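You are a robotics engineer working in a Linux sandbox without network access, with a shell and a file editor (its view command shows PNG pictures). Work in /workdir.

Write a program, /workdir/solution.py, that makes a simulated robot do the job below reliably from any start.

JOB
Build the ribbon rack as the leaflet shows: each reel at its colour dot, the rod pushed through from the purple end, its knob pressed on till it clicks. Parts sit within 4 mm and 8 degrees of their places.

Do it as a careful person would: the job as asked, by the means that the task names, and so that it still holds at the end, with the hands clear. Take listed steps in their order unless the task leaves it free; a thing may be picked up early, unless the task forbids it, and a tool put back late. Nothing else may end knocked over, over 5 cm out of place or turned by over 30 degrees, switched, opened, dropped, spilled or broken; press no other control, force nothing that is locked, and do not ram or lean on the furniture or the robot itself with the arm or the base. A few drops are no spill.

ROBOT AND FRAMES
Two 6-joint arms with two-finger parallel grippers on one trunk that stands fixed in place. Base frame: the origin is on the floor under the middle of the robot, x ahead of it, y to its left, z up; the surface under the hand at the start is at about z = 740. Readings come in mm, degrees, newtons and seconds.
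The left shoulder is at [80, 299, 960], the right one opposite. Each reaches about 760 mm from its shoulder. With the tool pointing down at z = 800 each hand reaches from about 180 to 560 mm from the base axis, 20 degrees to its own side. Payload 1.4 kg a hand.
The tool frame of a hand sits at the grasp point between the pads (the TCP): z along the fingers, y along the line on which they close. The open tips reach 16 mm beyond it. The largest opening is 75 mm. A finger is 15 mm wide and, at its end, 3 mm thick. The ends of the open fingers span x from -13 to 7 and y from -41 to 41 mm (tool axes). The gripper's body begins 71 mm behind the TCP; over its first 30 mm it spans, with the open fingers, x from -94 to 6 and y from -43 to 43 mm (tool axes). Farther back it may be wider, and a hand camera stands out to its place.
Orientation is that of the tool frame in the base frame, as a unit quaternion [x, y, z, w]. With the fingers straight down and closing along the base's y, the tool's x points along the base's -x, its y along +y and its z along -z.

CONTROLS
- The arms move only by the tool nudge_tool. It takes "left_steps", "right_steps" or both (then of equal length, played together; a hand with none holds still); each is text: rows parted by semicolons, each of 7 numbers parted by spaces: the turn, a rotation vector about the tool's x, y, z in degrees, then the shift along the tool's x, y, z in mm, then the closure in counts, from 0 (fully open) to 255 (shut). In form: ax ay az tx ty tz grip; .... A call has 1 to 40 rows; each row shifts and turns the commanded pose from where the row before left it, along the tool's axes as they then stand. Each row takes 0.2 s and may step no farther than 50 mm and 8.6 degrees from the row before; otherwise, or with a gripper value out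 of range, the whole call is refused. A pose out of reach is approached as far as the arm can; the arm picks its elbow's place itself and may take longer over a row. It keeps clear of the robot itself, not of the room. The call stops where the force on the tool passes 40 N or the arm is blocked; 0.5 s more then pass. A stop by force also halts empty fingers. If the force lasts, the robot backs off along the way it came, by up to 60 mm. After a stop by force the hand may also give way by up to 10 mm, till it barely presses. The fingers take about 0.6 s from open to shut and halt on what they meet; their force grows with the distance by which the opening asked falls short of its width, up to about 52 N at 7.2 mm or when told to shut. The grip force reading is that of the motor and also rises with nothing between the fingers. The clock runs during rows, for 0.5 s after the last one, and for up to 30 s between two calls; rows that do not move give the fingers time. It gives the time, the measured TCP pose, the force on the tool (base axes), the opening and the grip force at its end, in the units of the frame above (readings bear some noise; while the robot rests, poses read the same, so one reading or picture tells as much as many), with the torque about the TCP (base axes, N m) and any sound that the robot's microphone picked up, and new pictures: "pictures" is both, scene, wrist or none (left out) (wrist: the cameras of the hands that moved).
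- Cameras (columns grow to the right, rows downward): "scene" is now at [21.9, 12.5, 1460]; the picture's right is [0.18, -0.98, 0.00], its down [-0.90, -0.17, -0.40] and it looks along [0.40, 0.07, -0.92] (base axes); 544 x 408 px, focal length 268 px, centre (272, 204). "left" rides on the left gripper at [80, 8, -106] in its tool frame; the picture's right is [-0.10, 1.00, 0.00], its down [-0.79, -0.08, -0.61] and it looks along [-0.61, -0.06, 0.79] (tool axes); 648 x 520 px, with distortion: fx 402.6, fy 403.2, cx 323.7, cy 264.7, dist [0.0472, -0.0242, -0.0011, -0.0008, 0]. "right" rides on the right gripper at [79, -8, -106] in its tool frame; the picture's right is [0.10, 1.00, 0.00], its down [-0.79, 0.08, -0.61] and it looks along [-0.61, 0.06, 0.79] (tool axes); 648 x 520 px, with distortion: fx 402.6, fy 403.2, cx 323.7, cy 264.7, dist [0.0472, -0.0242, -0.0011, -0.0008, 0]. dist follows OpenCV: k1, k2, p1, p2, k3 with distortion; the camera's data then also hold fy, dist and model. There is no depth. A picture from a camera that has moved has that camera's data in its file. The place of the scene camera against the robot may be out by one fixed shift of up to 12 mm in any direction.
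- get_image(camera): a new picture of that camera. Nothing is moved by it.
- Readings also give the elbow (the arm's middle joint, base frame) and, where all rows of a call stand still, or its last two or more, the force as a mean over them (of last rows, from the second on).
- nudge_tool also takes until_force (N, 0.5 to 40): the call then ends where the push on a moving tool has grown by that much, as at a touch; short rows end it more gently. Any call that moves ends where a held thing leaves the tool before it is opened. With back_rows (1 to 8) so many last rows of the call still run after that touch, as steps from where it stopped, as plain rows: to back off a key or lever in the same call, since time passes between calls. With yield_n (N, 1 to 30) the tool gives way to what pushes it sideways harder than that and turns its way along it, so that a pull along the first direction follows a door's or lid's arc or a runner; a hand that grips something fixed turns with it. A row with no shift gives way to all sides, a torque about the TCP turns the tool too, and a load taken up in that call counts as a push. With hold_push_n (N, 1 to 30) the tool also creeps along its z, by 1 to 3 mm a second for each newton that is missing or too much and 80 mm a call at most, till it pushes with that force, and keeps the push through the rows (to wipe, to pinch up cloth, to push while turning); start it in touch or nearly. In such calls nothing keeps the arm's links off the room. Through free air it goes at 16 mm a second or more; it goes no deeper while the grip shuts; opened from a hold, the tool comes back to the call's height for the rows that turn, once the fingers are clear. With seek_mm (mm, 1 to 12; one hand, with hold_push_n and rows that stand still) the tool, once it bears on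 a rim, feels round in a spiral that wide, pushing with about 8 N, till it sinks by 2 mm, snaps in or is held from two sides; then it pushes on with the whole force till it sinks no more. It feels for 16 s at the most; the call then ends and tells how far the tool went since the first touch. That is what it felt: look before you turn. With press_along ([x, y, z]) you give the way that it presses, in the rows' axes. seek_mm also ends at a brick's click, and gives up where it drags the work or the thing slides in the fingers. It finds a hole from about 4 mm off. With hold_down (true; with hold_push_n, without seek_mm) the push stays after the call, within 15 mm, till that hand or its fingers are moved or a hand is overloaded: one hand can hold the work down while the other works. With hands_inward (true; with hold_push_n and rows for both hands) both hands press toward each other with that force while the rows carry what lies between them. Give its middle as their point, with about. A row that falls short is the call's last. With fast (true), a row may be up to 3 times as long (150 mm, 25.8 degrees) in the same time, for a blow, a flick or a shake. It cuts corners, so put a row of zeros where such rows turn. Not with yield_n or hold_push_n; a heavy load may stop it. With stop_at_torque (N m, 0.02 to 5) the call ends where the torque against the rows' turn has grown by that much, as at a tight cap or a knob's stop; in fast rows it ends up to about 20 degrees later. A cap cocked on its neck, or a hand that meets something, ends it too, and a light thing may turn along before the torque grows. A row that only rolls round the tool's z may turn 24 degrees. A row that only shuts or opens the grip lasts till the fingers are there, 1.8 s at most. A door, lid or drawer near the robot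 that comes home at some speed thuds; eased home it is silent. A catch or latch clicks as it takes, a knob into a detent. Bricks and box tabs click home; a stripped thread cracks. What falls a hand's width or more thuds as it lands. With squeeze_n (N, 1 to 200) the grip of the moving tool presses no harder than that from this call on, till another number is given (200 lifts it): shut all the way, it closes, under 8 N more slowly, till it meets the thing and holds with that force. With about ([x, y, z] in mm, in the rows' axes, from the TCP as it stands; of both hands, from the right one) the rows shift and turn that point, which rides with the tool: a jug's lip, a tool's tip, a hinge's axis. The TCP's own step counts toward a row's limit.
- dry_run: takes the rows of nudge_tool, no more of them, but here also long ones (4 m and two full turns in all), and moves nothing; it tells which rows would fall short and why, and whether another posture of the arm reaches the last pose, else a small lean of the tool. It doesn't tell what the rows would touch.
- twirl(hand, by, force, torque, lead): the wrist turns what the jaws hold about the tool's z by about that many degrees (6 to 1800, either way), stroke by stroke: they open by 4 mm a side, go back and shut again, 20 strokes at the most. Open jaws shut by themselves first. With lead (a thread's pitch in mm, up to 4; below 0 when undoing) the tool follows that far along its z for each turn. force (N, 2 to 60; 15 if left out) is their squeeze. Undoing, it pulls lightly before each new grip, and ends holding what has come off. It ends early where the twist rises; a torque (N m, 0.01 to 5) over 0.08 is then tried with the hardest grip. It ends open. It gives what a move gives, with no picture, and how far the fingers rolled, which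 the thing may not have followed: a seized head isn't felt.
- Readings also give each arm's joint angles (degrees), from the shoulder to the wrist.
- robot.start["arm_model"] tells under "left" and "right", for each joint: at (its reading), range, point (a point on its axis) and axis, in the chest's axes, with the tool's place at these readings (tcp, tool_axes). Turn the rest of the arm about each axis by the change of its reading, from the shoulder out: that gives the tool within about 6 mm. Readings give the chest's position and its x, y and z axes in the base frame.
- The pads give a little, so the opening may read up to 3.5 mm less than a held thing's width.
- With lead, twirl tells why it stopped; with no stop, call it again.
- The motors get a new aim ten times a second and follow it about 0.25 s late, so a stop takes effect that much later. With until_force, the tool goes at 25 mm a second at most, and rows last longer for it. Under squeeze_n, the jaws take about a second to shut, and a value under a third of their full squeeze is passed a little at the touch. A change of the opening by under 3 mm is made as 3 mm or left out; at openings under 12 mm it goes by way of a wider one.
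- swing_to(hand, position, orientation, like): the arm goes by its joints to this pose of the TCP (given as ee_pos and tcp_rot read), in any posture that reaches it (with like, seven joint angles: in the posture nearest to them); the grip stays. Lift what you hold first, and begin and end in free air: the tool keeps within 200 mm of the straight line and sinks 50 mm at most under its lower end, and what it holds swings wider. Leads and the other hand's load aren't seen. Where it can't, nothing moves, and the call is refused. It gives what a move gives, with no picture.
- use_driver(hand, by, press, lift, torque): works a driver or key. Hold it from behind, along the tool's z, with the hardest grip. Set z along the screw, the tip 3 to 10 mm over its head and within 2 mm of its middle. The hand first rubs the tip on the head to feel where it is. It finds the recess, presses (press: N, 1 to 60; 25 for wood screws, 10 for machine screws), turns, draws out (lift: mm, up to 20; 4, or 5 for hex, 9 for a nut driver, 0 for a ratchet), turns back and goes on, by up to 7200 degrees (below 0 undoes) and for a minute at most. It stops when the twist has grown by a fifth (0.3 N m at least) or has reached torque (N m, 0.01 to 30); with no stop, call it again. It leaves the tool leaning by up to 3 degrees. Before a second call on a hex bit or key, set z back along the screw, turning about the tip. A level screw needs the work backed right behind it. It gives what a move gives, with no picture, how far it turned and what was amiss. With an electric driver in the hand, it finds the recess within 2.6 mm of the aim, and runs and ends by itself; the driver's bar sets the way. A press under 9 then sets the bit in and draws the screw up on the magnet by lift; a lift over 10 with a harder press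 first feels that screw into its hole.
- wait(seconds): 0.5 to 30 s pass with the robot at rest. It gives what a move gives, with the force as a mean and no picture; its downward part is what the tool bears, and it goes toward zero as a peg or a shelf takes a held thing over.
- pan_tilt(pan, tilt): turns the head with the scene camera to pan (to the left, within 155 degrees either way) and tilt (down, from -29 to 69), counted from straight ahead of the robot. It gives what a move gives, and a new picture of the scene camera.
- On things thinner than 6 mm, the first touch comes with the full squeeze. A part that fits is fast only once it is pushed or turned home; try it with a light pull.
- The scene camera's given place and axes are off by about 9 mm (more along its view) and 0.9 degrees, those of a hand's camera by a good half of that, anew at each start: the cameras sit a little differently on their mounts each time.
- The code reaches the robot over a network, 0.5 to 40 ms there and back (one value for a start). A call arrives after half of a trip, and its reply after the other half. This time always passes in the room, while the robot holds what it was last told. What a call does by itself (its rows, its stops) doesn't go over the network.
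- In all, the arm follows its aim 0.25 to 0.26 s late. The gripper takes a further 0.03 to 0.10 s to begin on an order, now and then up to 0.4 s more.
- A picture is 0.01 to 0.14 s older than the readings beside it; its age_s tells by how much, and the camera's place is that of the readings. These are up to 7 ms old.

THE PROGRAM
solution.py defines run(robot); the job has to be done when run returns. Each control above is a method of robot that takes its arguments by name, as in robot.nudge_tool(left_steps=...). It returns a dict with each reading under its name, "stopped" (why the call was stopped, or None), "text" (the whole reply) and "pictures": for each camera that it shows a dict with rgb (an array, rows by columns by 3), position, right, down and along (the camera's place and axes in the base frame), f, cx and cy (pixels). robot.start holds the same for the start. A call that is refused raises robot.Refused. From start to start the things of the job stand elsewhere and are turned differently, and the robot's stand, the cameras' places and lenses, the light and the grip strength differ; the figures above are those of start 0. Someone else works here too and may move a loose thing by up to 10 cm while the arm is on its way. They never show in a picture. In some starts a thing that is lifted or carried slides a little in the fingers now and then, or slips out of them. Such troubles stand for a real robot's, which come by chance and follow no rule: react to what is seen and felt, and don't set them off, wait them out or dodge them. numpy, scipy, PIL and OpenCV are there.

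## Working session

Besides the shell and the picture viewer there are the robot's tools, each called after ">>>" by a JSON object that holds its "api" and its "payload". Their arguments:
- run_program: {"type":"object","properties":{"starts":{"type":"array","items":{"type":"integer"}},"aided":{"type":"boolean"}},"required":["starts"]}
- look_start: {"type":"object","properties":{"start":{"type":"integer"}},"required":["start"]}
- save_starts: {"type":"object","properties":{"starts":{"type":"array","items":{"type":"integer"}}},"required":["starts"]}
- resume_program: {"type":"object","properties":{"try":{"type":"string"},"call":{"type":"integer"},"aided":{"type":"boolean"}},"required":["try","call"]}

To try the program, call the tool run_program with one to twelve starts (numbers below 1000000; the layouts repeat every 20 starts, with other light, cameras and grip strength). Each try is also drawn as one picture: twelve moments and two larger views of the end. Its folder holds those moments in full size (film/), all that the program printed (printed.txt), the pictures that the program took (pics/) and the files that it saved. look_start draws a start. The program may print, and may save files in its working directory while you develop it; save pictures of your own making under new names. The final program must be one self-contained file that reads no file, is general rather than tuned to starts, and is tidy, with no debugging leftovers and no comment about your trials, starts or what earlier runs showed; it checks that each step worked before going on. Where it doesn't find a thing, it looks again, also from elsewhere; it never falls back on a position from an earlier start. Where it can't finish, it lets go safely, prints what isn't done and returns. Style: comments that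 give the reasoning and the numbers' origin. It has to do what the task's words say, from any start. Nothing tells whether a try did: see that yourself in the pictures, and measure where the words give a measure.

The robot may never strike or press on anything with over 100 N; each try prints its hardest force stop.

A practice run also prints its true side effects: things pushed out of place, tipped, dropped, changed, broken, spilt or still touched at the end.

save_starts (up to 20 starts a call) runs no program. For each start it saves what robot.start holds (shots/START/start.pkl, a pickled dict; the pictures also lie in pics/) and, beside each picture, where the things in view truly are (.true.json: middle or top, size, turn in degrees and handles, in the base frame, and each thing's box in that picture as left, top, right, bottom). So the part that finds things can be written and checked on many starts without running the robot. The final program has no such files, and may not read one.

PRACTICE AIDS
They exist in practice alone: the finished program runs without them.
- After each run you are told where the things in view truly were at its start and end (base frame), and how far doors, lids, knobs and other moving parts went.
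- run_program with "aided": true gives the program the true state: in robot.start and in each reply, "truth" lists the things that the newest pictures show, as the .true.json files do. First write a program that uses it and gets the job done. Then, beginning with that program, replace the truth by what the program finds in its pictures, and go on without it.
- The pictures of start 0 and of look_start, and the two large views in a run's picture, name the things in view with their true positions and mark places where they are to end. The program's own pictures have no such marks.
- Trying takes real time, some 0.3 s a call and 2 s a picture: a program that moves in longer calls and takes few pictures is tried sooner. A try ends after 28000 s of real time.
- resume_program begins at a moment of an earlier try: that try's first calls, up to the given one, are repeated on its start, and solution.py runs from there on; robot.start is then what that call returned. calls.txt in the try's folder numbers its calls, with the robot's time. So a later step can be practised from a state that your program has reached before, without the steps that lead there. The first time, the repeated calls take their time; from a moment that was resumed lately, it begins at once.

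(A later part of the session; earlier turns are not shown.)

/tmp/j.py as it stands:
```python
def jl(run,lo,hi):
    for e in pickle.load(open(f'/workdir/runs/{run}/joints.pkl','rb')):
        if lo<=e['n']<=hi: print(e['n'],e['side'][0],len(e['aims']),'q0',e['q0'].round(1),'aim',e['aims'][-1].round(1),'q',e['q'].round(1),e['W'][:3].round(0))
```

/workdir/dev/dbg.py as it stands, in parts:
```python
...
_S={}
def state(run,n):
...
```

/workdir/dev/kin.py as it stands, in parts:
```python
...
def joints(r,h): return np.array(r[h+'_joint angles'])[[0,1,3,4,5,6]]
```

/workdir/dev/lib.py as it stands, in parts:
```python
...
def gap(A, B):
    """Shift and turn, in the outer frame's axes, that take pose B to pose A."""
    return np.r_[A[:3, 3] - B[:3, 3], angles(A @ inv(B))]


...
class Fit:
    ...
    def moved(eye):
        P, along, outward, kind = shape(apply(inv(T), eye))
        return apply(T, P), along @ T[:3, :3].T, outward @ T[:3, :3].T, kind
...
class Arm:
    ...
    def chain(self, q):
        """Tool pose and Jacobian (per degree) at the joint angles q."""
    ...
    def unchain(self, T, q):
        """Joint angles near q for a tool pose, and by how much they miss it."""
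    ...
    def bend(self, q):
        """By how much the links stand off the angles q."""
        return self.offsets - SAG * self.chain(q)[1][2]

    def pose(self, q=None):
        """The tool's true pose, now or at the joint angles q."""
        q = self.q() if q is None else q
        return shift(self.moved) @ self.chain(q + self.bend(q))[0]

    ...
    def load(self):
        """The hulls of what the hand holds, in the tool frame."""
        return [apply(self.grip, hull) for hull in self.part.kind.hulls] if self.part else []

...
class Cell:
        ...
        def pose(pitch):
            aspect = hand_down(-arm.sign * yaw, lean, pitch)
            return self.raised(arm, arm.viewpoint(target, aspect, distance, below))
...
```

View /workdir/pics/a.png

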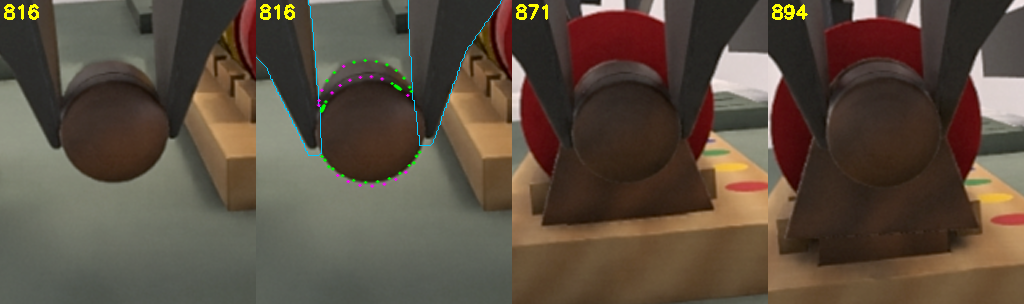

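```bash
cd /workdir; (cat /tmp/j.py; cat <<'P'
import glob
for run in sorted(glob.glob('/workdir/runs/030_*')):
    J=pickle.load(open(run+'/joints.pkl','rb')); out=[]
    for s in 'left','right':
        d=np.array([(e['n'],*(e['aims'][-1]-e['q'])) for e in J if e['side']==s and e['ok'] and not e['pressing']])
        k=abs(d[:,1:]).max(1).argmax(); out.append((int(d[k,0]),d[k,1:].round(1)))
    print(run[-3:],*out[0],*out[1])
J=[e for e in pickle.load(open('/workdir/runs/030_start303/joints.pkl','rb')) if e['side']=='left']
last=np.zeros(6)
for e in J:
    d=e['aims'][-1]-e['q']
    if e['n']<600 and abs(d-last).max()>1.6 and not e['pressing'] and e['n']>440: print(e['n'],len(e['aims']),d.round(1),e['q'].round(0),e['aims'].max(0).round(0),e['aims'].min(0).round(0))
    if not e['pressing']: last=d
P
) | dev/py | cut -c1-170 | head -50
```

```text
300 692 [ 0.8  0.1  0.1 -1.7  0.4  1.5] 237 [ 0.1 -2.   0.7 -0.3  0.   0.2]
301 523 [ 0.   1.5 -1.7  0.8  0.3  0.1] 682 [-0.5  1.2 -1.8  1.4 -1.  -0.8]
302 987 [ 0.7 -3.5  7.7 -3.6  0.3  1. ] 486 [ 0.   1.4 -2.2  1.1 -0.6 -0.7]
303 580 [-0.4  2.1 -3.3 11.9 -0.4 -0.3] 437 [ 0.  -0.7  1.9 -0.3 -0.1  0.2]
304 725 [-0.3  1.9 -3.1  1.4 -0.4 -0.2] 302 [ 0.2 -1.2  3.5 -2.   0.2  0.4]
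305 578 [-0.  -0.2  2.1 -1.2  0.1 -0. ] 166 [ 0.3  1.6 -3.4  1.5 -0.4 -0.3]
306 896 [-2.   0.3 -1.1  0.8  3.3 -0.2] 706 [ 0.4  1.2 -2.   0.9  0.3 -0.4]
307 428 [ 0.2 -1.7  1.6 -0.8 -0.1 -0.4] 602 [ 0.3 -0.1  1.6 -0.2  0.6  0.5]
308 514 [ 0.2  2.  -3.3  1.9 -0.2  0.5] 632 [-0.2 -0.1 -2.4  1.4 -0.1 -0.4]
309 759 [-0.1  0.9 -2.4  1.1  0.2 -0.2] 1472 [ 0.5  1.4 -1.3  4.3 -0.1 -2.3]
310 111 [-0.1 -1.4  0.   0.1  0.3 -0.2] 420 [ 0.  -0.3  2.1 -1.2 -0.3 -0.4]
311 378 [ 0.   2.2 -3.3  2.   0.2  0.2] 464 [ 0.1 -0.2 -2.3  0.6  0.1  0.1]
477 5 [-0.3 -1.1 -0.6  0.7 -0.2 -0.2] [ 13.  28. 105.  42.  90.  15.] [ 13.  29. 106.  42.  90.  15.] [ 13.  27. 105.  39.  90.  15.]
480 13 [ 0.1  1.7 -3.2  2.   0.3  0.3] [40. 59. 38. 70. 97. 41.] [40. 61. 96. 72. 97. 41.] [16. 26. 35. 53. 91. 18.]
483 5 [ 0.2  0.5 -0.5  0.4 -0.   0.4] [40. 60. 35. 72. 97. 41.] [40. 61. 35. 72. 97. 41.] [40. 61. 35. 72. 97. 41.]
484 2 [-0.  -1.2 -0.2 -0.  -0.2  0.1] [40. 60. 38. 70. 97. 41.] [40. 58. 38. 70. 96. 41.] [40. 58. 38. 70. 96. 41.]
486 2 [-0.1  0.5 -0.8  0.3 -0.1  0. ] [40. 59. 37. 69. 97. 41.] [40. 60. 36. 69. 96. 41.] [40. 60. 36. 69. 96. 41.]
496 2 [-0.1  0.7 -0.1  0.4 -0.1 -0.1] [40. 62. 36. 70. 97. 41.] [40. 63. 36. 70. 97. 41.] [40. 63. 36. 70. 97. 41.]
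519 5 [ 0.   1.2 -1.5  1.2  0.3  0.3] [ 1. 46. 69. 60. 90.  2.] [ 1. 47. 80. 61. 90.  2.] [-0. 36. 67. 54. 90. -0.]
521 4 [-0.3  0.7  0.1 -0.3  0.1 -0.3] [-2. 48. 71. 57. 90. -1.] [-1. 49. 71. 59. 90.  1.] [-3. 48. 70. 56. 90. -1.]
527 13 [-0.   0.9  0.1  5.5  0.3  0.5] [36. 63. 26. 76. 93. 37.] [36. 64. 65. 81. 93. 37.] [ 1. 42. 26. 65. 90.  3.]
530 5 [-0.4 -0.9  0.8 10.   0.1  0.2] [36. 65. 27. 75. 93. 37.] [36. 64. 28. 85. 93. 37.] [35. 64. 27. 81. 93. 37.]
531 3 [-0.2 -2.5  2.1  3.3 -0.  -0.4] [36. 62. 34. 78. 93. 37.] [35. 61. 36. 82. 93. 37.] [35. 59. 32. 80. 93. 37.]
532 3 [-0.2 -0.8 -0.3  0.5 -0.1 -0. ] [35. 60. 37. 79. 93. 37.] [35. 60. 37. 81. 93. 37.] [35. 59. 36. 79. 93. 37.]
535 4 [-0.2  1.1 -1.6  1.8 -0.1 -0.1] [35. 62. 33. 77. 93. 37.] [35. 63. 35. 79. 93. 37.] [35. 61. 32. 79. 93. 37.]
536 2 [-0.2 -1.2  0.4 -0.2 -0.1 -0.1] [35. 62. 34. 77. 93. 37.] [35. 61. 34. 77. 93. 37.] [35. 61. 34. 77. 93. 37.]
548 2 [-0.2 -1.5  1.   0.3 -0.   0. ] [36. 65. 31. 76. 93. 37.] [35. 63. 32. 77. 93. 37.] [35. 63. 32. 77. 93. 37.]
549 2 [-0.2  1.  -0.6  2.1 -0.1 -0.1] [36. 64. 30. 75. 93. 37.] [35. 65. 29. 77. 93. 37.] [35. 65. 29. 77. 93. 37.]
550 3 [-0.2 -1.   0.4  0.4 -0.1 -0. ] [36. 65. 32. 76. 93. 37.] [35. 64. 32. 77. 93. 37.] [35. 64. 31. 77. 93. 37.]
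556 5 [-0.2  0.9 -0.7  0.5 -0.1  0. ] [36. 60. 41. 72. 93. 37.] [36. 61. 46. 72. 93. 37.] [36. 59. 40. 67. 93. 37.]
580 5 [-0.4  2.1 -3.3 11.9 -0.4 -0.3] [32. 63. 28. 74. 89. 33.] [32. 65. 38. 86. 91. 33.] [31. 57. 25. 77. 89. 33.]
581 5 [-0.1 -0.9  0.8  8.5  0.2  0.1] [31. 62. 32. 77. 90. 33.] [31. 62. 33. 86. 90. 33.] [31. 62. 28. 82. 90. 33.]
584 3 [-0.1  0.3 -1.2 11.  -0.5 -0.2] [32. 62. 33. 77. 89. 33.] [32. 63. 32. 88. 89. 33.] [32. 63. 32. 87. 89. 33.]
586 3 [-0.1 -0.1 -2.7 11.4 -0.1 -0.1] [32. 62. 35. 78. 89. 33.] [32. 62. 32. 89. 89. 33.] [32. 62. 32. 88. 89. 33.]
589 3 [-0.1 -1.4  0.9  9.  -0.1  0.1] [32. 63. 35. 78. 90. 34.] [32. 62. 35. 87. 90. 34.] [32. 61. 34. 87. 90. 34.]
597 6 [-0.1 -1.9 -6.1 14.5  0.1 -0.1] [32. 57. 57. 82. 90. 34.] [32. 56. 56. 96. 90. 34.] [32. 55. 51. 86. 90. 34.]
```

```bash
cd /workdir; cat <<'P' | dev/py | cut -c1-170 | head -60
import glob
J=[e for e in pickle.load(open('/workdir/runs/030_start303/joints.pkl','rb')) if e['side']=='left']
for e in J:
    if 527<=e['n']<=532 or 574<=e['n']<=584: print(e['n'],len(e['aims']),(e['aims'][-1]-e['q']).round(1),e['q'].round(1),e['W'].round(2),e['T'][:3,3].round())
for run in sorted(glob.glob('/workdir/runs/030_*')):
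    J=pickle.load(open(run+'/joints.pkl','rb')); j=state(run.split('/')[-1],300); out=[]
    for a in j.arms:
        e=max((e for e in J if e['side']==a.side),key=lambda e:e['q'][3]); out+=[e['q'][2:].round(),(e['aims'][-1]-e['q'])[3].round(1),a.offsets[3].round(1),'|']
    print(run[-3:],*out)
P
```

```text
527 13 [-0.   0.9  0.1  5.5  0.3  0.5] [35.9 63.  25.9 75.9 92.9 36.9] [-2.1   2.2  -0.7  -0.06 -0.16  0.01] [469.   1. 895.]
530 5 [-0.4 -0.9  0.8 10.   0.1  0.2] [35.5 65.1 26.9 74.9 92.7 37.2] [ 2.   -2.    0.7  -0.15 -0.18  0.  ] [468.   3. 873.]
531 3 [-0.2 -2.5  2.1  3.3 -0.  -0.4] [35.5 62.  33.9 78.3 92.6 37.1] [ 2.   -2.   -0.7  -0.08 -0.06 -0.01] [440.  22. 872.]
532 3 [-0.2 -0.8 -0.3  0.5 -0.1 -0. ] [35.5 59.8 36.8 78.5 92.7 37.1] [ 1.7  -1.8  -0.1   0.   -0.01  0.  ] [433.  27. 878.]
574 6 [-0.3 -0.7 -1.   0.8 -0.1 -0.2] [ -2.5  20.6 100.   55.2  90.6  -0.2] [ 0.2  -0.2   0.3   0.02  0.03  0.  ] [366. 325. 892.]
576 13 [-0.   0.6 -1.9  1.   0.2  0. ] [32.7 54.6 44.7 72.4 92.7 34.1] [-2.2   1.9   0.   -0.05  0.   -0.02] [449.  48. 885.]
578 2 [-0.1  0.5 -0.4  0.5 -0.2 -0.3] [32.6 55.  41.9 74.2 92.6 34.1] [-1.8   0.9  -1.3  -0.03  0.02  0.01] [451.  46. 894.]
580 5 [-0.4  2.1 -3.3 11.9 -0.4 -0.3] [31.5 62.6 28.2 73.7 89.4 32.9] [-3.    1.4  -2.1  -0.15 -0.24 -0.01] [485.  25. 889.]
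581 5 [-0.1 -0.9  0.8  8.5  0.2  0.1] [31.4 62.5 32.4 77.2 90.  33.4] [ 1.2   0.2  -0.9  -0.13 -0.2   0.04] [462.  40. 874.]
582 3 [ 0.1 -1.3  0.4  8.9  0.  -0.4] [31.8 62.6 33.6 77.5 89.9 33.1] [ 0.9  -1.8  -0.7  -0.12 -0.17 -0.02] [457.  43. 870.]
584 3 [-0.1  0.3 -1.2 11.  -0.5 -0.2] [31.8 62.3 32.8 76.9 89.2 33.2] [-1.5   2.    0.   -0.15 -0.27 -0.02] [461.  39. 874.]
300 [83. 77. 89.  5.] 0.1 -1.1 | [45. 79. 86. 51.] 0.4 1.4 |
301 [44. 86. 91. 30.] -0.1 -4.6 | [ 37.  76. 116.  80.] -0.5 1.5 |
302 [26. 85. 91.  0.] -2.6 -3.9 | [63. 80. 93. 21.] 0.3 -2.1 |
303 [58. 82. 90. 34.] 11.2 5.1 | [35. 78. 91. 40.] 0.4 0.4 |
304 [40. 83. 89. 38.] 1.6 0.3 | [61. 78. 91.  9.] -0.0 1.3 |
305 [76. 79. 88. 38.] 0.4 0.7 | [ 33.  77. 113.  80.] 1.6 3.1 |
306 [118.  80.  90. -11.] 0.4 -2.3 | [ 51.  79. 114.  90.] -0.8 -1.7 |
307 [37. 85. 89. 36.] -0.8 0.1 | [61. 76. 89.  9.] 0.6 2.0 |
308 [46. 82. 89. 31.] 0.8 -1.3 | [32. 79. 99. 37.] 1.1 1.0 |
309 [122.  80.  90. -43.] -0.2 -4.2 | [50. 79. 96. 40.] 2.3 0.7 |
310 [ 45.  81.  54. -93.] -0.7 -3.4 | [46. 80. 88.  4.] 0.4 0.2 |
311 [26. 79. 94. 27.] -0.0 2.6 | [52. 75. 98. 32.] 0.5 1.7 |
```

```bash
cd /workdir; ls runs/030_start303 | head -20; sed -n '579,582p' runs/030_start303/calls.txt | cut -c1-420; cat <<'P' | dev/py | cut -c1-400 | head -40
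j=state('030_start303',580); print([l for l in j.reading['text'].split('\n') if 'left' in l])
J=[e for e in pickle.load(open('/workdir/runs/030_start303/joints.pkl','rb')) if e['side']=='left']
for e in J:
    if e['n'] in (527,530,580): print(e['n'],e['a0'].round(1),'\n',e['aims'][-6:].round(1),e['t'])
P
```

```text
calls.txt
film
film.png
joints.pkl
log.txt
pics
printed.txt
solution.py
states.pkl
views.pkl
579 723.6 s dry_run
580 725.3 s nudge_tool
581 726.9 s nudge_tool
582 728.2 s nudge_tool
['left_ee_pos: [496.9, 1.6, 896.9]', 'left_tcp_rot: [-0.011, 0.991, -0.076, 0.111]', 'left_wrist_force: [-3.0, 1.4, -2.1]', 'left_ft_torque: [-0.15, -0.24, -0.01]', 'left_gripper_width: 21.7', 'left_grasp_force: 50.2', 'left_joint angles: [31.6, 62.6, 0.0, 28.2, 73.7, 89.4, 32.9]', 'left_elbow: [276.9, 166.9, 1082.0]', "left joints allow a turn about the tool's z of: [10.0, -80.0]"]
527 [-2.2 44.7 59.6 69.8 89.7 -0.7] 
 [[24.4 47.6 56.9 68.1 91.7 25.8]
 [27.4 49.9 52.7 69.7 92.  28.9]
 [30.4 52.9 47.1 71.9 92.4 31.8]
 [33.2 57.1 39.3 75.2 92.8 34.7]
 [35.9 63.9 26.  81.4 93.2 37.4]
 [35.9 63.9 26.  81.4 93.2 37.4]] 666.1
530 [35.9 63.9 26.  81.4 93.2 37.4] 
 [[35.7 64.  26.8 81.3 92.8 37. ]
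 [35.2 64.1 27.  82.6 92.8 37. ]
 [35.2 64.1 27.3 83.8 92.8 37.4]
 [35.1 64.2 27.7 84.9 92.8 37.4]
 [35.1 64.2 27.7 84.9 92.8 37.4]] 668.2
580 [32.5 55.5 41.5 74.7 92.5 33.8] 
 [[31.8 57.4 37.8 77.2 91.1 33.3]
 [31.6 59.5 34.3 79.6 90.4 33.1]
 [31.4 61.8 30.2 82.3 89.7 32.8]
 [31.2 64.7 24.9 85.7 89.1 32.6]
 [31.2 64.7 24.9 85.7 89.1 32.6]] 725.3
```

```bash
cd /workdir; cat <<'P' | dev/py | cut -c1-170 | head -50
import glob,os
for run in sorted(glob.glob('/workdir/runs/0[23]*')):
    if not os.path.exists(run+'/joints.pkl') or not os.path.exists(run+'/states.pkl'): continue
    J=pickle.load(open(run+'/joints.pkl','rb'))
    bad=[e for e in J if e['ok'] and not e['pressing'] and (e['aims'][-1]-e['q'])[3]>3.2]
    if not bad: continue
    try: j=state(run.split('/')[-1],bad[0]['n'])
    except Exception: continue
    for e in bad[:1]+bad[1:][::max(1,len(bad)//3)]:
        a=getattr(j,e['side']); print(run[-12:],e['n'],e['side'][0],e['q'].round(0),(e['aims'][-1]-e['q']).round(1),a.offsets[3].round(1),e['W'].round(1))
    _S.clear() if '_S' in dir() else None
    import dbg; dbg._S.clear()
P
ls runs/030_start303/film
```

```text
/020_start23 576 l [  5.  66.  29.  72.  55. -81.] [-0.1  1.3 -1.3  4.3  0.1 -0. ] 5.4 [-2.4 -0.4 -0.8 -0.  -0.1 -0. ]
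/020_start23 584 l [-20.   1. 113.  61.  89. -20.] [-0.1 -0.  -1.8  3.6  1.5  0.2] 5.4 [ 1.1  0.  -0.1 -0.  -0.   0. ]
/022_start31 762 l [ 34.  31.  59.  76.  95. -17.] [ 1.9  4.7 -5.7  4.6  3.7  1.6] 2.4 [-1.3  0.9 -0.9 -0.   0.  -0. ]
/022_start31 782 l [ 35.  33.  57.  78.  96. -16.] [ 1.4  4.1 -4.8  3.8  3.2  0.9] 2.4 [-1.7  1.8 -0.8 -0.   0.  -0. ]
/022_start31 888 l [  7.  43.  76.  56.  52. -81.] [ 1.1 -2.1 -1.4  3.5  9.3  0.8] 2.4 [-0.1  0.4 -0.4  0.  -0.   0. ]
/022_start31 925 r [ 24.  51.  68.  44.  59. -62.] [-0.7  0.4 -1.1  3.4  5.2 -1.6] 1.3 [ 0.8  0.8 -0.2 -0.1  0.   0. ]
/022_start42 936 l [-25.  10. 119.  63.  86. -27.] [ -2.7 -10.4  -4.6   8.4  15.7   8.5] -4.1 [ 1.3  0.3  0.   0.  -0.   0. ]
/022_start43 652 l [  5.  66.  30.  72.  55. -81.] [-0.   1.2 -0.5  3.3 -0.1 -0.2] 5.0 [-3.7  0.6 -0.2  0.  -0.1  0. ]
/024_start63 510 l [36. 63. 27. 74. 93. 38.] [-0.5  2.5 -2.6  7.9 -0.5 -0.6] 5.3 [-3.5  2.5 -1.2 -0.1 -0.2  0. ]
/024_start63 519 l [36. 65. 30. 75. 93. 37.] [-0.2  1.3 -1.5  3.2  0.2 -0.2] 5.3 [-3.   1.7 -1.3 -0.  -0.  -0. ]
/024_start63 523 l [35. 66. 28. 74. 92. 38.] [-0.3  0.4  0.1  4.5  0.2 -0.1] 5.3 [-3.1  1.6 -1.9 -0.1 -0.1 -0. ]
/024_start63 525 l [35. 66. 29. 74. 92. 38.] [-0.3  0.3 -0.1  4.   0.  -0.1] 5.3 [-3.4  1.2 -0.3 -0.1 -0.1  0. ]
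/024_start63 803 l [  4.  65.  32.  73.  55. -84.] [-0.5  4.1 -6.2  4.3 -0.9 -1. ] 5.3 [-2.2 -0.2 -0.4  0.  -0.  -0. ]
025_start103 521 l [36. 63. 25. 76. 93. 36.] [-0.   1.5 -1.   6.7  0.4  0.1] 5.3 [-1.7  1.3 -1.7 -0.2 -0.1 -0. ]
025_start103 524 l [36. 64. 26. 75. 93. 36.] [-0.2 -1.9  1.1 10.4  0.1 -0.1] 5.3 [ 1.4 -1.8 -0.8 -0.1 -0.2 -0. ]
025_start103 774 l [  3.  65.  32.  73.  55. -85.] [-0.4  3.6 -5.2  4.9 -0.6 -1.1] 5.3 [-3.2 -0.5  0.1  0.  -0.   0. ]
025_start103 809 l [  3.  64.  34.  74.  55. -85.] [-0.4  3.2 -5.3  3.5 -0.6 -1. ] 5.3 [-3.1  0.5 -1.4 -0.  -0.   0. ]
025_start105 1499 r [42. 67. 25. 77. 92. 45.] [-0.2 -0.   1.1  4.5  0.  -0.3] 3.0 [-2.2 -2.1 -0.5  0.1 -0.1  0. ]
025_start105 1599 r [43. 66. 27. 78. 91. 44.] [-0.2  0.5 -1.7  5.4 -0.3 -0.5] 3.0 [-1.3 -2.2 -0.2  0.1 -0.1  0. ]
025_start105 1734 r [43. 68. 21. 80. 91. 45.] [ 0.1 -1.7  4.5  3.8 -0.3  0.2] 3.0 [-1.5 -1.4 -0.3  0.1 -0.1  0. ]
025_start105 1829 r [42. 71. 25. 74. 89. 43.] [-0.2  3.7 -5.1  8.7  0.8 -0.2] 3.0 [-11.2  -9.9  11.3   0.1  -0.3  -0. ]
025_start105 1842 r [42. 66. 27. 78. 91. 45.] [ 0.1  1.6 -3.2  6.5 -0.2 -0.1] 3.0 [-1.2 -2.4 -1.1  0.1 -0.1  0. ]
026_start123 644 l [39. 70. 24. 74. 95. 41.] [  0.    2.3 -10.3   6.    0.2   0.1] 5.0 [-8.4  7.   0.8 -0.1 -0.1  0. ]
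026_start123 944 l [39. 65. 26. 73. 96. 41.] [ 0.3  1.3 -2.2  4.   0.6  0.5] 5.0 [-2.1  2.5 -0.3 -0.1 -0.1 -0. ]
026_start124 902 l [38. 55. 62. 57. 91. 41.] [-1.5  0.8  1.   3.7  4.  -1.4] 0.0 [ 0.3 -4.3  1.   0.1  0.  -0. ]
029_start131 254 l [ 36.  63.  31.  66. 101.  34.] [ 0.1  4.2 -7.1  3.9 -0.1 -0.1] 2.5 [-1.6  1.9 -0.8 -0.  -0.  -0. ]
030_start303 527 l [36. 63. 26. 76. 93. 37.] [-0.   0.9  0.1  5.5  0.3  0.5] 5.1 [-2.1  2.2 -0.7 -0.1 -0.2  0. ]
030_start303 530 l [36. 65. 27. 75. 93. 37.] [-0.4 -0.9  0.8 10.   0.1  0.2] 5.1 [ 2.  -2.   0.7 -0.2 -0.2  0. ]
030_start303 650 l [28. 60. 41. 78. 90. 30.] [-0.2  1.  -2.   4.6  0.2 -0.1] 5.1 [ 1.  -0.6 -0.1  0.   0.   0. ]
030_start303 821 l [  5.  71.  36.  65.  55. -82.] [-0.4  0.7  1.3  3.5  1.9 -0.7] 5.1 [-3.5 -0.4 -1.4 -0.   0.   0. ]
030_start309 1472 r [ 27.  20. 101.  55.  90.  27.] [ 0.5  1.4 -1.3  4.3 -0.1 -2.3] 0.7 [-0.2  1.4 -1.   0.1 -0.1 -0.2]
030_start309 1473 r [27. 19. 99. 57. 90. 27.] [ 0.6 -0.2 -1.4  3.4 -0.7 -1.4] 0.7 [ 1.1  0.8 -1.2  0.1 -0.2 -0.1]
00_0s.png
01_35s.png
02_77s.png
03_134s.png
04_193s.png
05_274s.png
06_377s.png
07_520s.png
08_681s.png
09_842s.png
10_987s.png
11_1106s.png
```

```bash
cd /workdir; cat <<'P' | dev/py | cut -c1-190 | head -50
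j=state('030_start303',580); a=j.left
J=[e for e in pickle.load(open('/workdir/runs/030_start303/joints.pkl','rb')) if e['side']=='left']
for e in J:
    if e['n'] in (527,530,531,532,576,578,580,581,582,584,586,587,589,590,591,593,595,596,597) or 640<e['n']<652: print(e['n'],e['q'][1:4].round(1),(e['aims'][-1]-e['q'])[1:4].round(1),gap(a.chain(e['q'])[0],a.chain(e['aims'][-1])[0]).round(1),(e['J'].T@(e['W']*[1,1,1,1000,1000,1000]*np.r_[[180/np.pi]*3,1,1,1])/1000)[1:4].round(2),e['T'][:3,3].round(), round(e['t'],1))
print(a.band.T)
P
```

```text
527 [63.  25.9 75.9] [0.9 0.1 5.5] [ 19.5 -15.   10.4  -4.   -5.2  -0.5] [0.36 0.56 0.58] [469.   1. 895.] 666.1
530 [65.1 26.9 74.9] [-0.9  0.8 10. ] [ 33.4 -28.6  -4.5  -5.8  -8.   -0.7] [-0.81 -0.96 -0.93] [468.   3. 873.] 668.2
531 [62.  33.9 78.3] [-2.5  2.1  3.3] [ 13.6 -12.1 -13.   -1.7  -2.3   0.1] [-0.   -0.51 -0.78] [440.  22. 872.] 669.4
532 [59.8 36.8 78.5] [-0.8 -0.3  0.5] [-0.7 -0.9 -8.1  0.5  0.4 -0.2] [-0.16 -0.5  -0.6 ] [433.  27. 878.] 670.5
576 [54.6 44.7 72.4] [ 0.6 -1.9  1. ] [-2.2  0.8 -3.1  0.   0.3 -0. ] [0.18 0.62 0.67] [449.  48. 885.] 722.3
578 [55.  41.9 74.2] [ 0.5 -0.4  0.5] [ 0.5 -1.3  2.1 -0.2 -0.5  0.1] [0.73 0.76 0.49] [451.  46. 894.] 723.6
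580 [62.6 28.2 73.7] [ 2.1 -3.3 11.9] [ 34.8 -24.1   4.7  -5.3  -9.3  -0. ] [0.99 0.9  0.57] [485.  25. 889.] 725.3
581 [62.5 32.4 77.2] [-0.9  0.8  8.5] [ 31.3 -20.5  -7.3  -4.5  -7.   -0.2] [ 0.12 -0.2  -0.46] [462.  40. 874.] 726.9
582 [62.6 33.6 77.5] [-1.3  0.4  8.9] [ 32.1 -19.4 -12.8  -4.3  -6.8   0.5] [-0.03 -0.4  -0.63] [457.  43. 870.] 728.2
584 [62.3 32.8 76.9] [ 0.3 -1.2 11. ] [ 36.4 -21.7  -7.3  -4.8  -8.8   0.1] [-0.12  0.17  0.26] [461.  39. 874.] 729.5
586 [62.5 34.7 78. ] [-0.1 -2.7 11.4] [ 32.2 -20.6 -18.   -4.4  -7.5  -0. ] [ 0.53 -0.19 -0.75] [451.  45. 867.] 731.8
587 [62.9 33.6 77. ] [ 1.  -1.3 11.6] [ 38.7 -24.   -3.2  -6.3  -9.4  -0. ] [0.63 0.5  0.17] [457.  41. 867.] 732.7
589 [62.7 34.6 77.8] [-1.4  0.9  9. ] [ 32.6 -21.  -12.8  -4.4  -7.3  -0.2] [ 0.16 -0.15 -0.42] [451.  44. 865.] 734.0
590 [64.2 34.8 77.2] [ 1.  -0.9 10.4] [ 35.2 -23.   -3.1  -5.5  -9.   -0. ] [0.72 0.55 0.17] [451.  44. 852.] 735.4
591 [63.  44.4 75.8] [-1.1  1.1  0.7] [ -0.8 -11.1  -4.1  -1.9   0.4   0.4] [-0.11 -0.33 -0.36] [419.  51. 829.] 738.0
593 [57.  57.9 70. ] [-1.2  1.1 -1.2] [-4.1 -2.1 -3.5  0.2  1.3 -0.3] [-1.1  -1.19 -0.65] [402.  69. 822.] 740.7
595 [56.8 57.6 79.2] [ 0.1 -0.3  0.6] [ 0.6 -1.7 -1.  -0.2 -0.5 -0.1] [ 0.21  0.13 -0.  ] [373.  86. 840.] 743.0
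596 [56.8 57.3 79.6] [ 0.1 -0.   0.2] [ 0.2 -1.7  0.4 -0.1 -0.3 -0.1] [0.75 0.78 0.36] [373.  87. 841.] 744.2
597 [56.5 57.  81.7] [-1.9 -6.1 14.5] [ 21.6 -14.9 -54.9  -3.5  -5.5   0. ] [ 0.22 -0.   -0.25] [368.  90. 848.] 745.2
641 [57.5 44.9 74. ] [ 2.1 -2.   4.8] [13.  -8.7  6.4 -2.5 -4.3 -0.1] [-0.27 -0.31 -0.21] [452.  78. 865.] 792.7
642 [57.9 43.9 74. ] [ 2.9 -2.8  5.1] [12.5 -9.3  9.2 -2.7 -4.5  0.1] [0.41 0.68 0.6 ] [455.  77. 865.] 793.6
643 [58.1 43.7 74.5] [ 2.  -1.1  4.7] [ 15.6 -10.6   8.4  -2.8  -4.8   0. ] [ 0.09 -0.14 -0.25] [454.  77. 865.] 794.6
644 [58.1 43.7 74.5] [ 2.1 -1.5  5.2] [ 16.  -10.9   8.   -3.   -5.   -0.1] [-0.26 -0.18 -0.06] [454.  77. 865.] 795.6
645 [58.2 44.3 74.6] [ 2.1 -2.1  5. ] [13.2 -9.5  4.8 -2.6 -4.3 -0.1] [-1.36 -0.88 -0.18] [451.  79. 862.] 796.5
646 [58.1 42.3 75.3] [ 2.2 -1.7  4.5] [12.8 -9.6  8.7 -2.6 -4.4 -0.2] [0.46 0.4  0.21] [456.  76. 870.] 797.5
647 [58.9 43.2 75.8] [ 2.8 -1.8  4.7] [14.3 -9.8 11.7 -2.8 -4.9 -0.1] [0.14 0.54 0.61] [450.  80. 862.] 798.4
648 [58.9 41.9 76.2] [ 2.2 -2.5  4.7] [11.  -8.1  4.7 -2.3 -3.8 -0.3] [0.08 0.38 0.46] [453.  78. 867.] 799.4
649 [60.3 40.8 77.1] [ 3.7 -1.   4.3] [ 17.6 -11.6  21.8  -3.6  -6.    0. ] [-1.28 -0.36  0.47] [451.  78. 861.] 800.8
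650 [60.1 40.7 77.6] [ 1.  -2.   4.6] [10.6 -8.  -2.8 -1.9 -3.1 -0.1] [-0.04 -0.22 -0.26] [450.  79. 863.] 802.1
[[-0.19  0.61 -1.74  6.19 -0.06 -0.07]
 [ 0.19  0.83  0.56  0.63  0.37  0.32]]
```

View /workdir/runs/030_start303/film/08_681s.png

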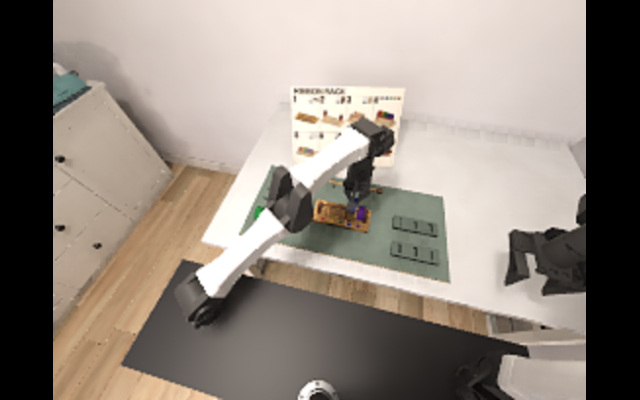

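```bash
cd /workdir; cat <<'P' | dev/py | cut -c1-190 | head -50
import dbg
for run,side,ns in (('030_start303','left',(527,530,531,532,580,581,584,586,590,596,597)),('025_start105','right',(1499,1599,1734,1842)),('024_start63','left',(510,519,523,803)),('030_start309','right',None),('030_start307','left',None),('030_start304','left',None),('030_start311','left',None),('030_start302','left',None),('030_start305','right',None),('030_start308','right',None),('030_start301','left',None)):
    J=[e for e in pickle.load(open(f'/workdir/runs/{run}/joints.pkl','rb')) if e['side']==side]
    a=getattr(state(run,300),side); dbg._S.clear()
    f=lambda e: a.unchain(a.pose(e['q']),e['q'])[0]
    print(run,a.moved.round(1),a.offsets.round(1))
    if ns is None: ns=[max((e for e in J if e['n']>60),key=lambda e:f(e)[3])['n']]
    for e in J:
        if e['n'] in ns: print('  ',e['n'],e['q'][1:4].round(1),(e['aims'][-1]-e['q'])[3].round(1),(e['q']+a.bend(e['q']))[1:4].round(1),f(e)[1:4].round(1))
P
```

```text
030_start303 [ 0.  -0.6 -5.3] [-1.6 -1.6 -0.4  5.1  0.1 -1.4]
   527 [63.  25.9 75.9] 5.5 [62.9 26.1 81. ] [62.  29.1 78.9]
   530 [65.1 26.9 74.9] 10.0 [65.  27.1 80. ] [64.4 29.5 78.2]
   531 [62.  33.9 78.3] 3.3 [61.8 34.1 83.4] [61.6 35.7 82. ]
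   532 [59.8 36.8 78.5] 0.5 [59.6 37.  83.6] [59.5 38.5 82.2]
   580 [62.6 28.2 73.7] 11.9 [62.5 28.5 78.8] [61.9 31.  77. ]
   581 [62.5 32.4 77.2] 8.5 [62.3 32.6 82.3] [62.  34.4 80.8]
   584 [62.3 32.8 76.9] 11.0 [62.2 32.9 81.9] [61.9 34.7 80.4]
   586 [62.5 34.7 78. ] 11.4 [62.3 34.8 83.1] [62.1 36.4 81.7]
   590 [64.2 34.8 77.2] 10.4 [64.  35.  82.3] [64.  36.3 81. ]
   596 [56.8 57.3 79.6] 0.2 [56.3 57.2 84.7] [56.7 57.7 83.8]
   597 [56.5 57.  81.7] 14.5 [56.  57.  86.8] [56.4 57.5 85.9]
025_start105 [ 0.   2.4 -1.1] [-0.7 -1.1 -0.3  3.   0.9 -3.9]
   1499 [67.  25.2 76.6] 4.5 [67.4 25.5 79.6] [69.  22.6 80.9]
   1599 [65.7 26.7 78.1] 5.4 [66.1 27.  81.1] [67.5 24.5 82.2]
   1734 [68.  20.9 79.6] 3.8 [68.4 21.2 82.6] [72.2 13.8 86.2]
   1842 [65.8 26.8 78.1] 6.5 [66.1 27.1 81.1] [67.5 24.6 82.2]
024_start63 [-0.  -0.6 -4.7] [-1.6 -1.3 -0.7  5.3 -0.1 -1.7]
   510 [63.  26.7 74. ] 7.9 [63.2 26.6 79.3] [62.5 29.  77.6]
   519 [65.2 29.9 74.9] 3.2 [65.4 29.8 80.2] [65.1 31.4 78.9]
   523 [65.7 28.1 73.7] 4.5 [65.9 28.  79. ] [65.6 29.8 77.6]
   803 [65.2 32.1 73.1] 4.3 [65.4 32.  78.4] [65.1 33.8 76.9]
030_start309 [-0.  -0.5  0. ] [-2.2 -0.4 -0.7  0.7  0.1 -0.8]
   1396 [41.9 50.  78.8] 2.3 [42.8 49.8 79.5] [42.7 50.1 79.4]
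030_start307 [-0.  -1.1 -0.7] [ 0.8 -0.8 -0.7  0.1  1.7 -0.1]
   116 [67.9 24.1 84.5] -0.9 [68.5 23.9 84.7] [69.3 22.5 85.3]
030_start304 [-0.   0.8 -0.3] [ 0.2 -1.  -0.5  0.3  0.9 -2.1]
   467 [57.2 39.6 82.7] 1.6 [57.5 39.6 83. ] [57.3 40.1 82.7]
030_start311 [ 0.   0.5 -1.8] [-0.2 -0.7 -1.1  2.6  0.5 -0.1]
   661 [60.4 32.5 79.3] 0.4 [61.1 31.9 81.9] [60.8 32.8 81.3]
030_start302 [-0.   1.1 -0.7] [ 0.  -1.  -1.3 -3.9 -1.5 -2.5]
   725 [65.8 26.3 85.5] -2.6 [66.1 25.5 81.6] [66.  25.9 81.3]
030_start305 [ 0.   1.  -1.5] [-0.5 -1.  -0.5  3.1  1.1 -3.3]
   156 [36.3 59.9 75.6] 0.5 [36.5 59.9 78.6] [36.5 60.2 78.3]
030_start308 [-0.   0.7 -1.7] [-0.2 -0.9 -1.4  1.   2.3  1.3]
   617 [54.7 32.1 79.1] 1.1 [55.2 31.3 80.1] [55.2 31.7 79.6]
030_start301 [-0.   2.8  1.7] [ 2.4 -1.  -0.6 -4.6 -1.   0.2]
   526 [54.9 43.7 86.1] -0.1 [55.2 43.6 81.5] [54.6 44.3 81.4]
```

```bash
cd /workdir && ls && wc -l dev/src/*.py && ls -d */ | head -60
```

```text
__pycache__
dev
pics
runs
shots
solution.py
start0
    99 dev/src/1_geo.py
   220 dev/src/2_vision.py
   245 dev/src/3_shapes.py
   331 dev/src/4_arm.py
   212 dev/src/5_find.py
   290 dev/src/6_cell.py
   403 dev/src/6b_hands.py
   549 dev/src/7_job.py
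  2349 total
__pycache__/
dev/
pics/
runs/
shots/
start0/
```

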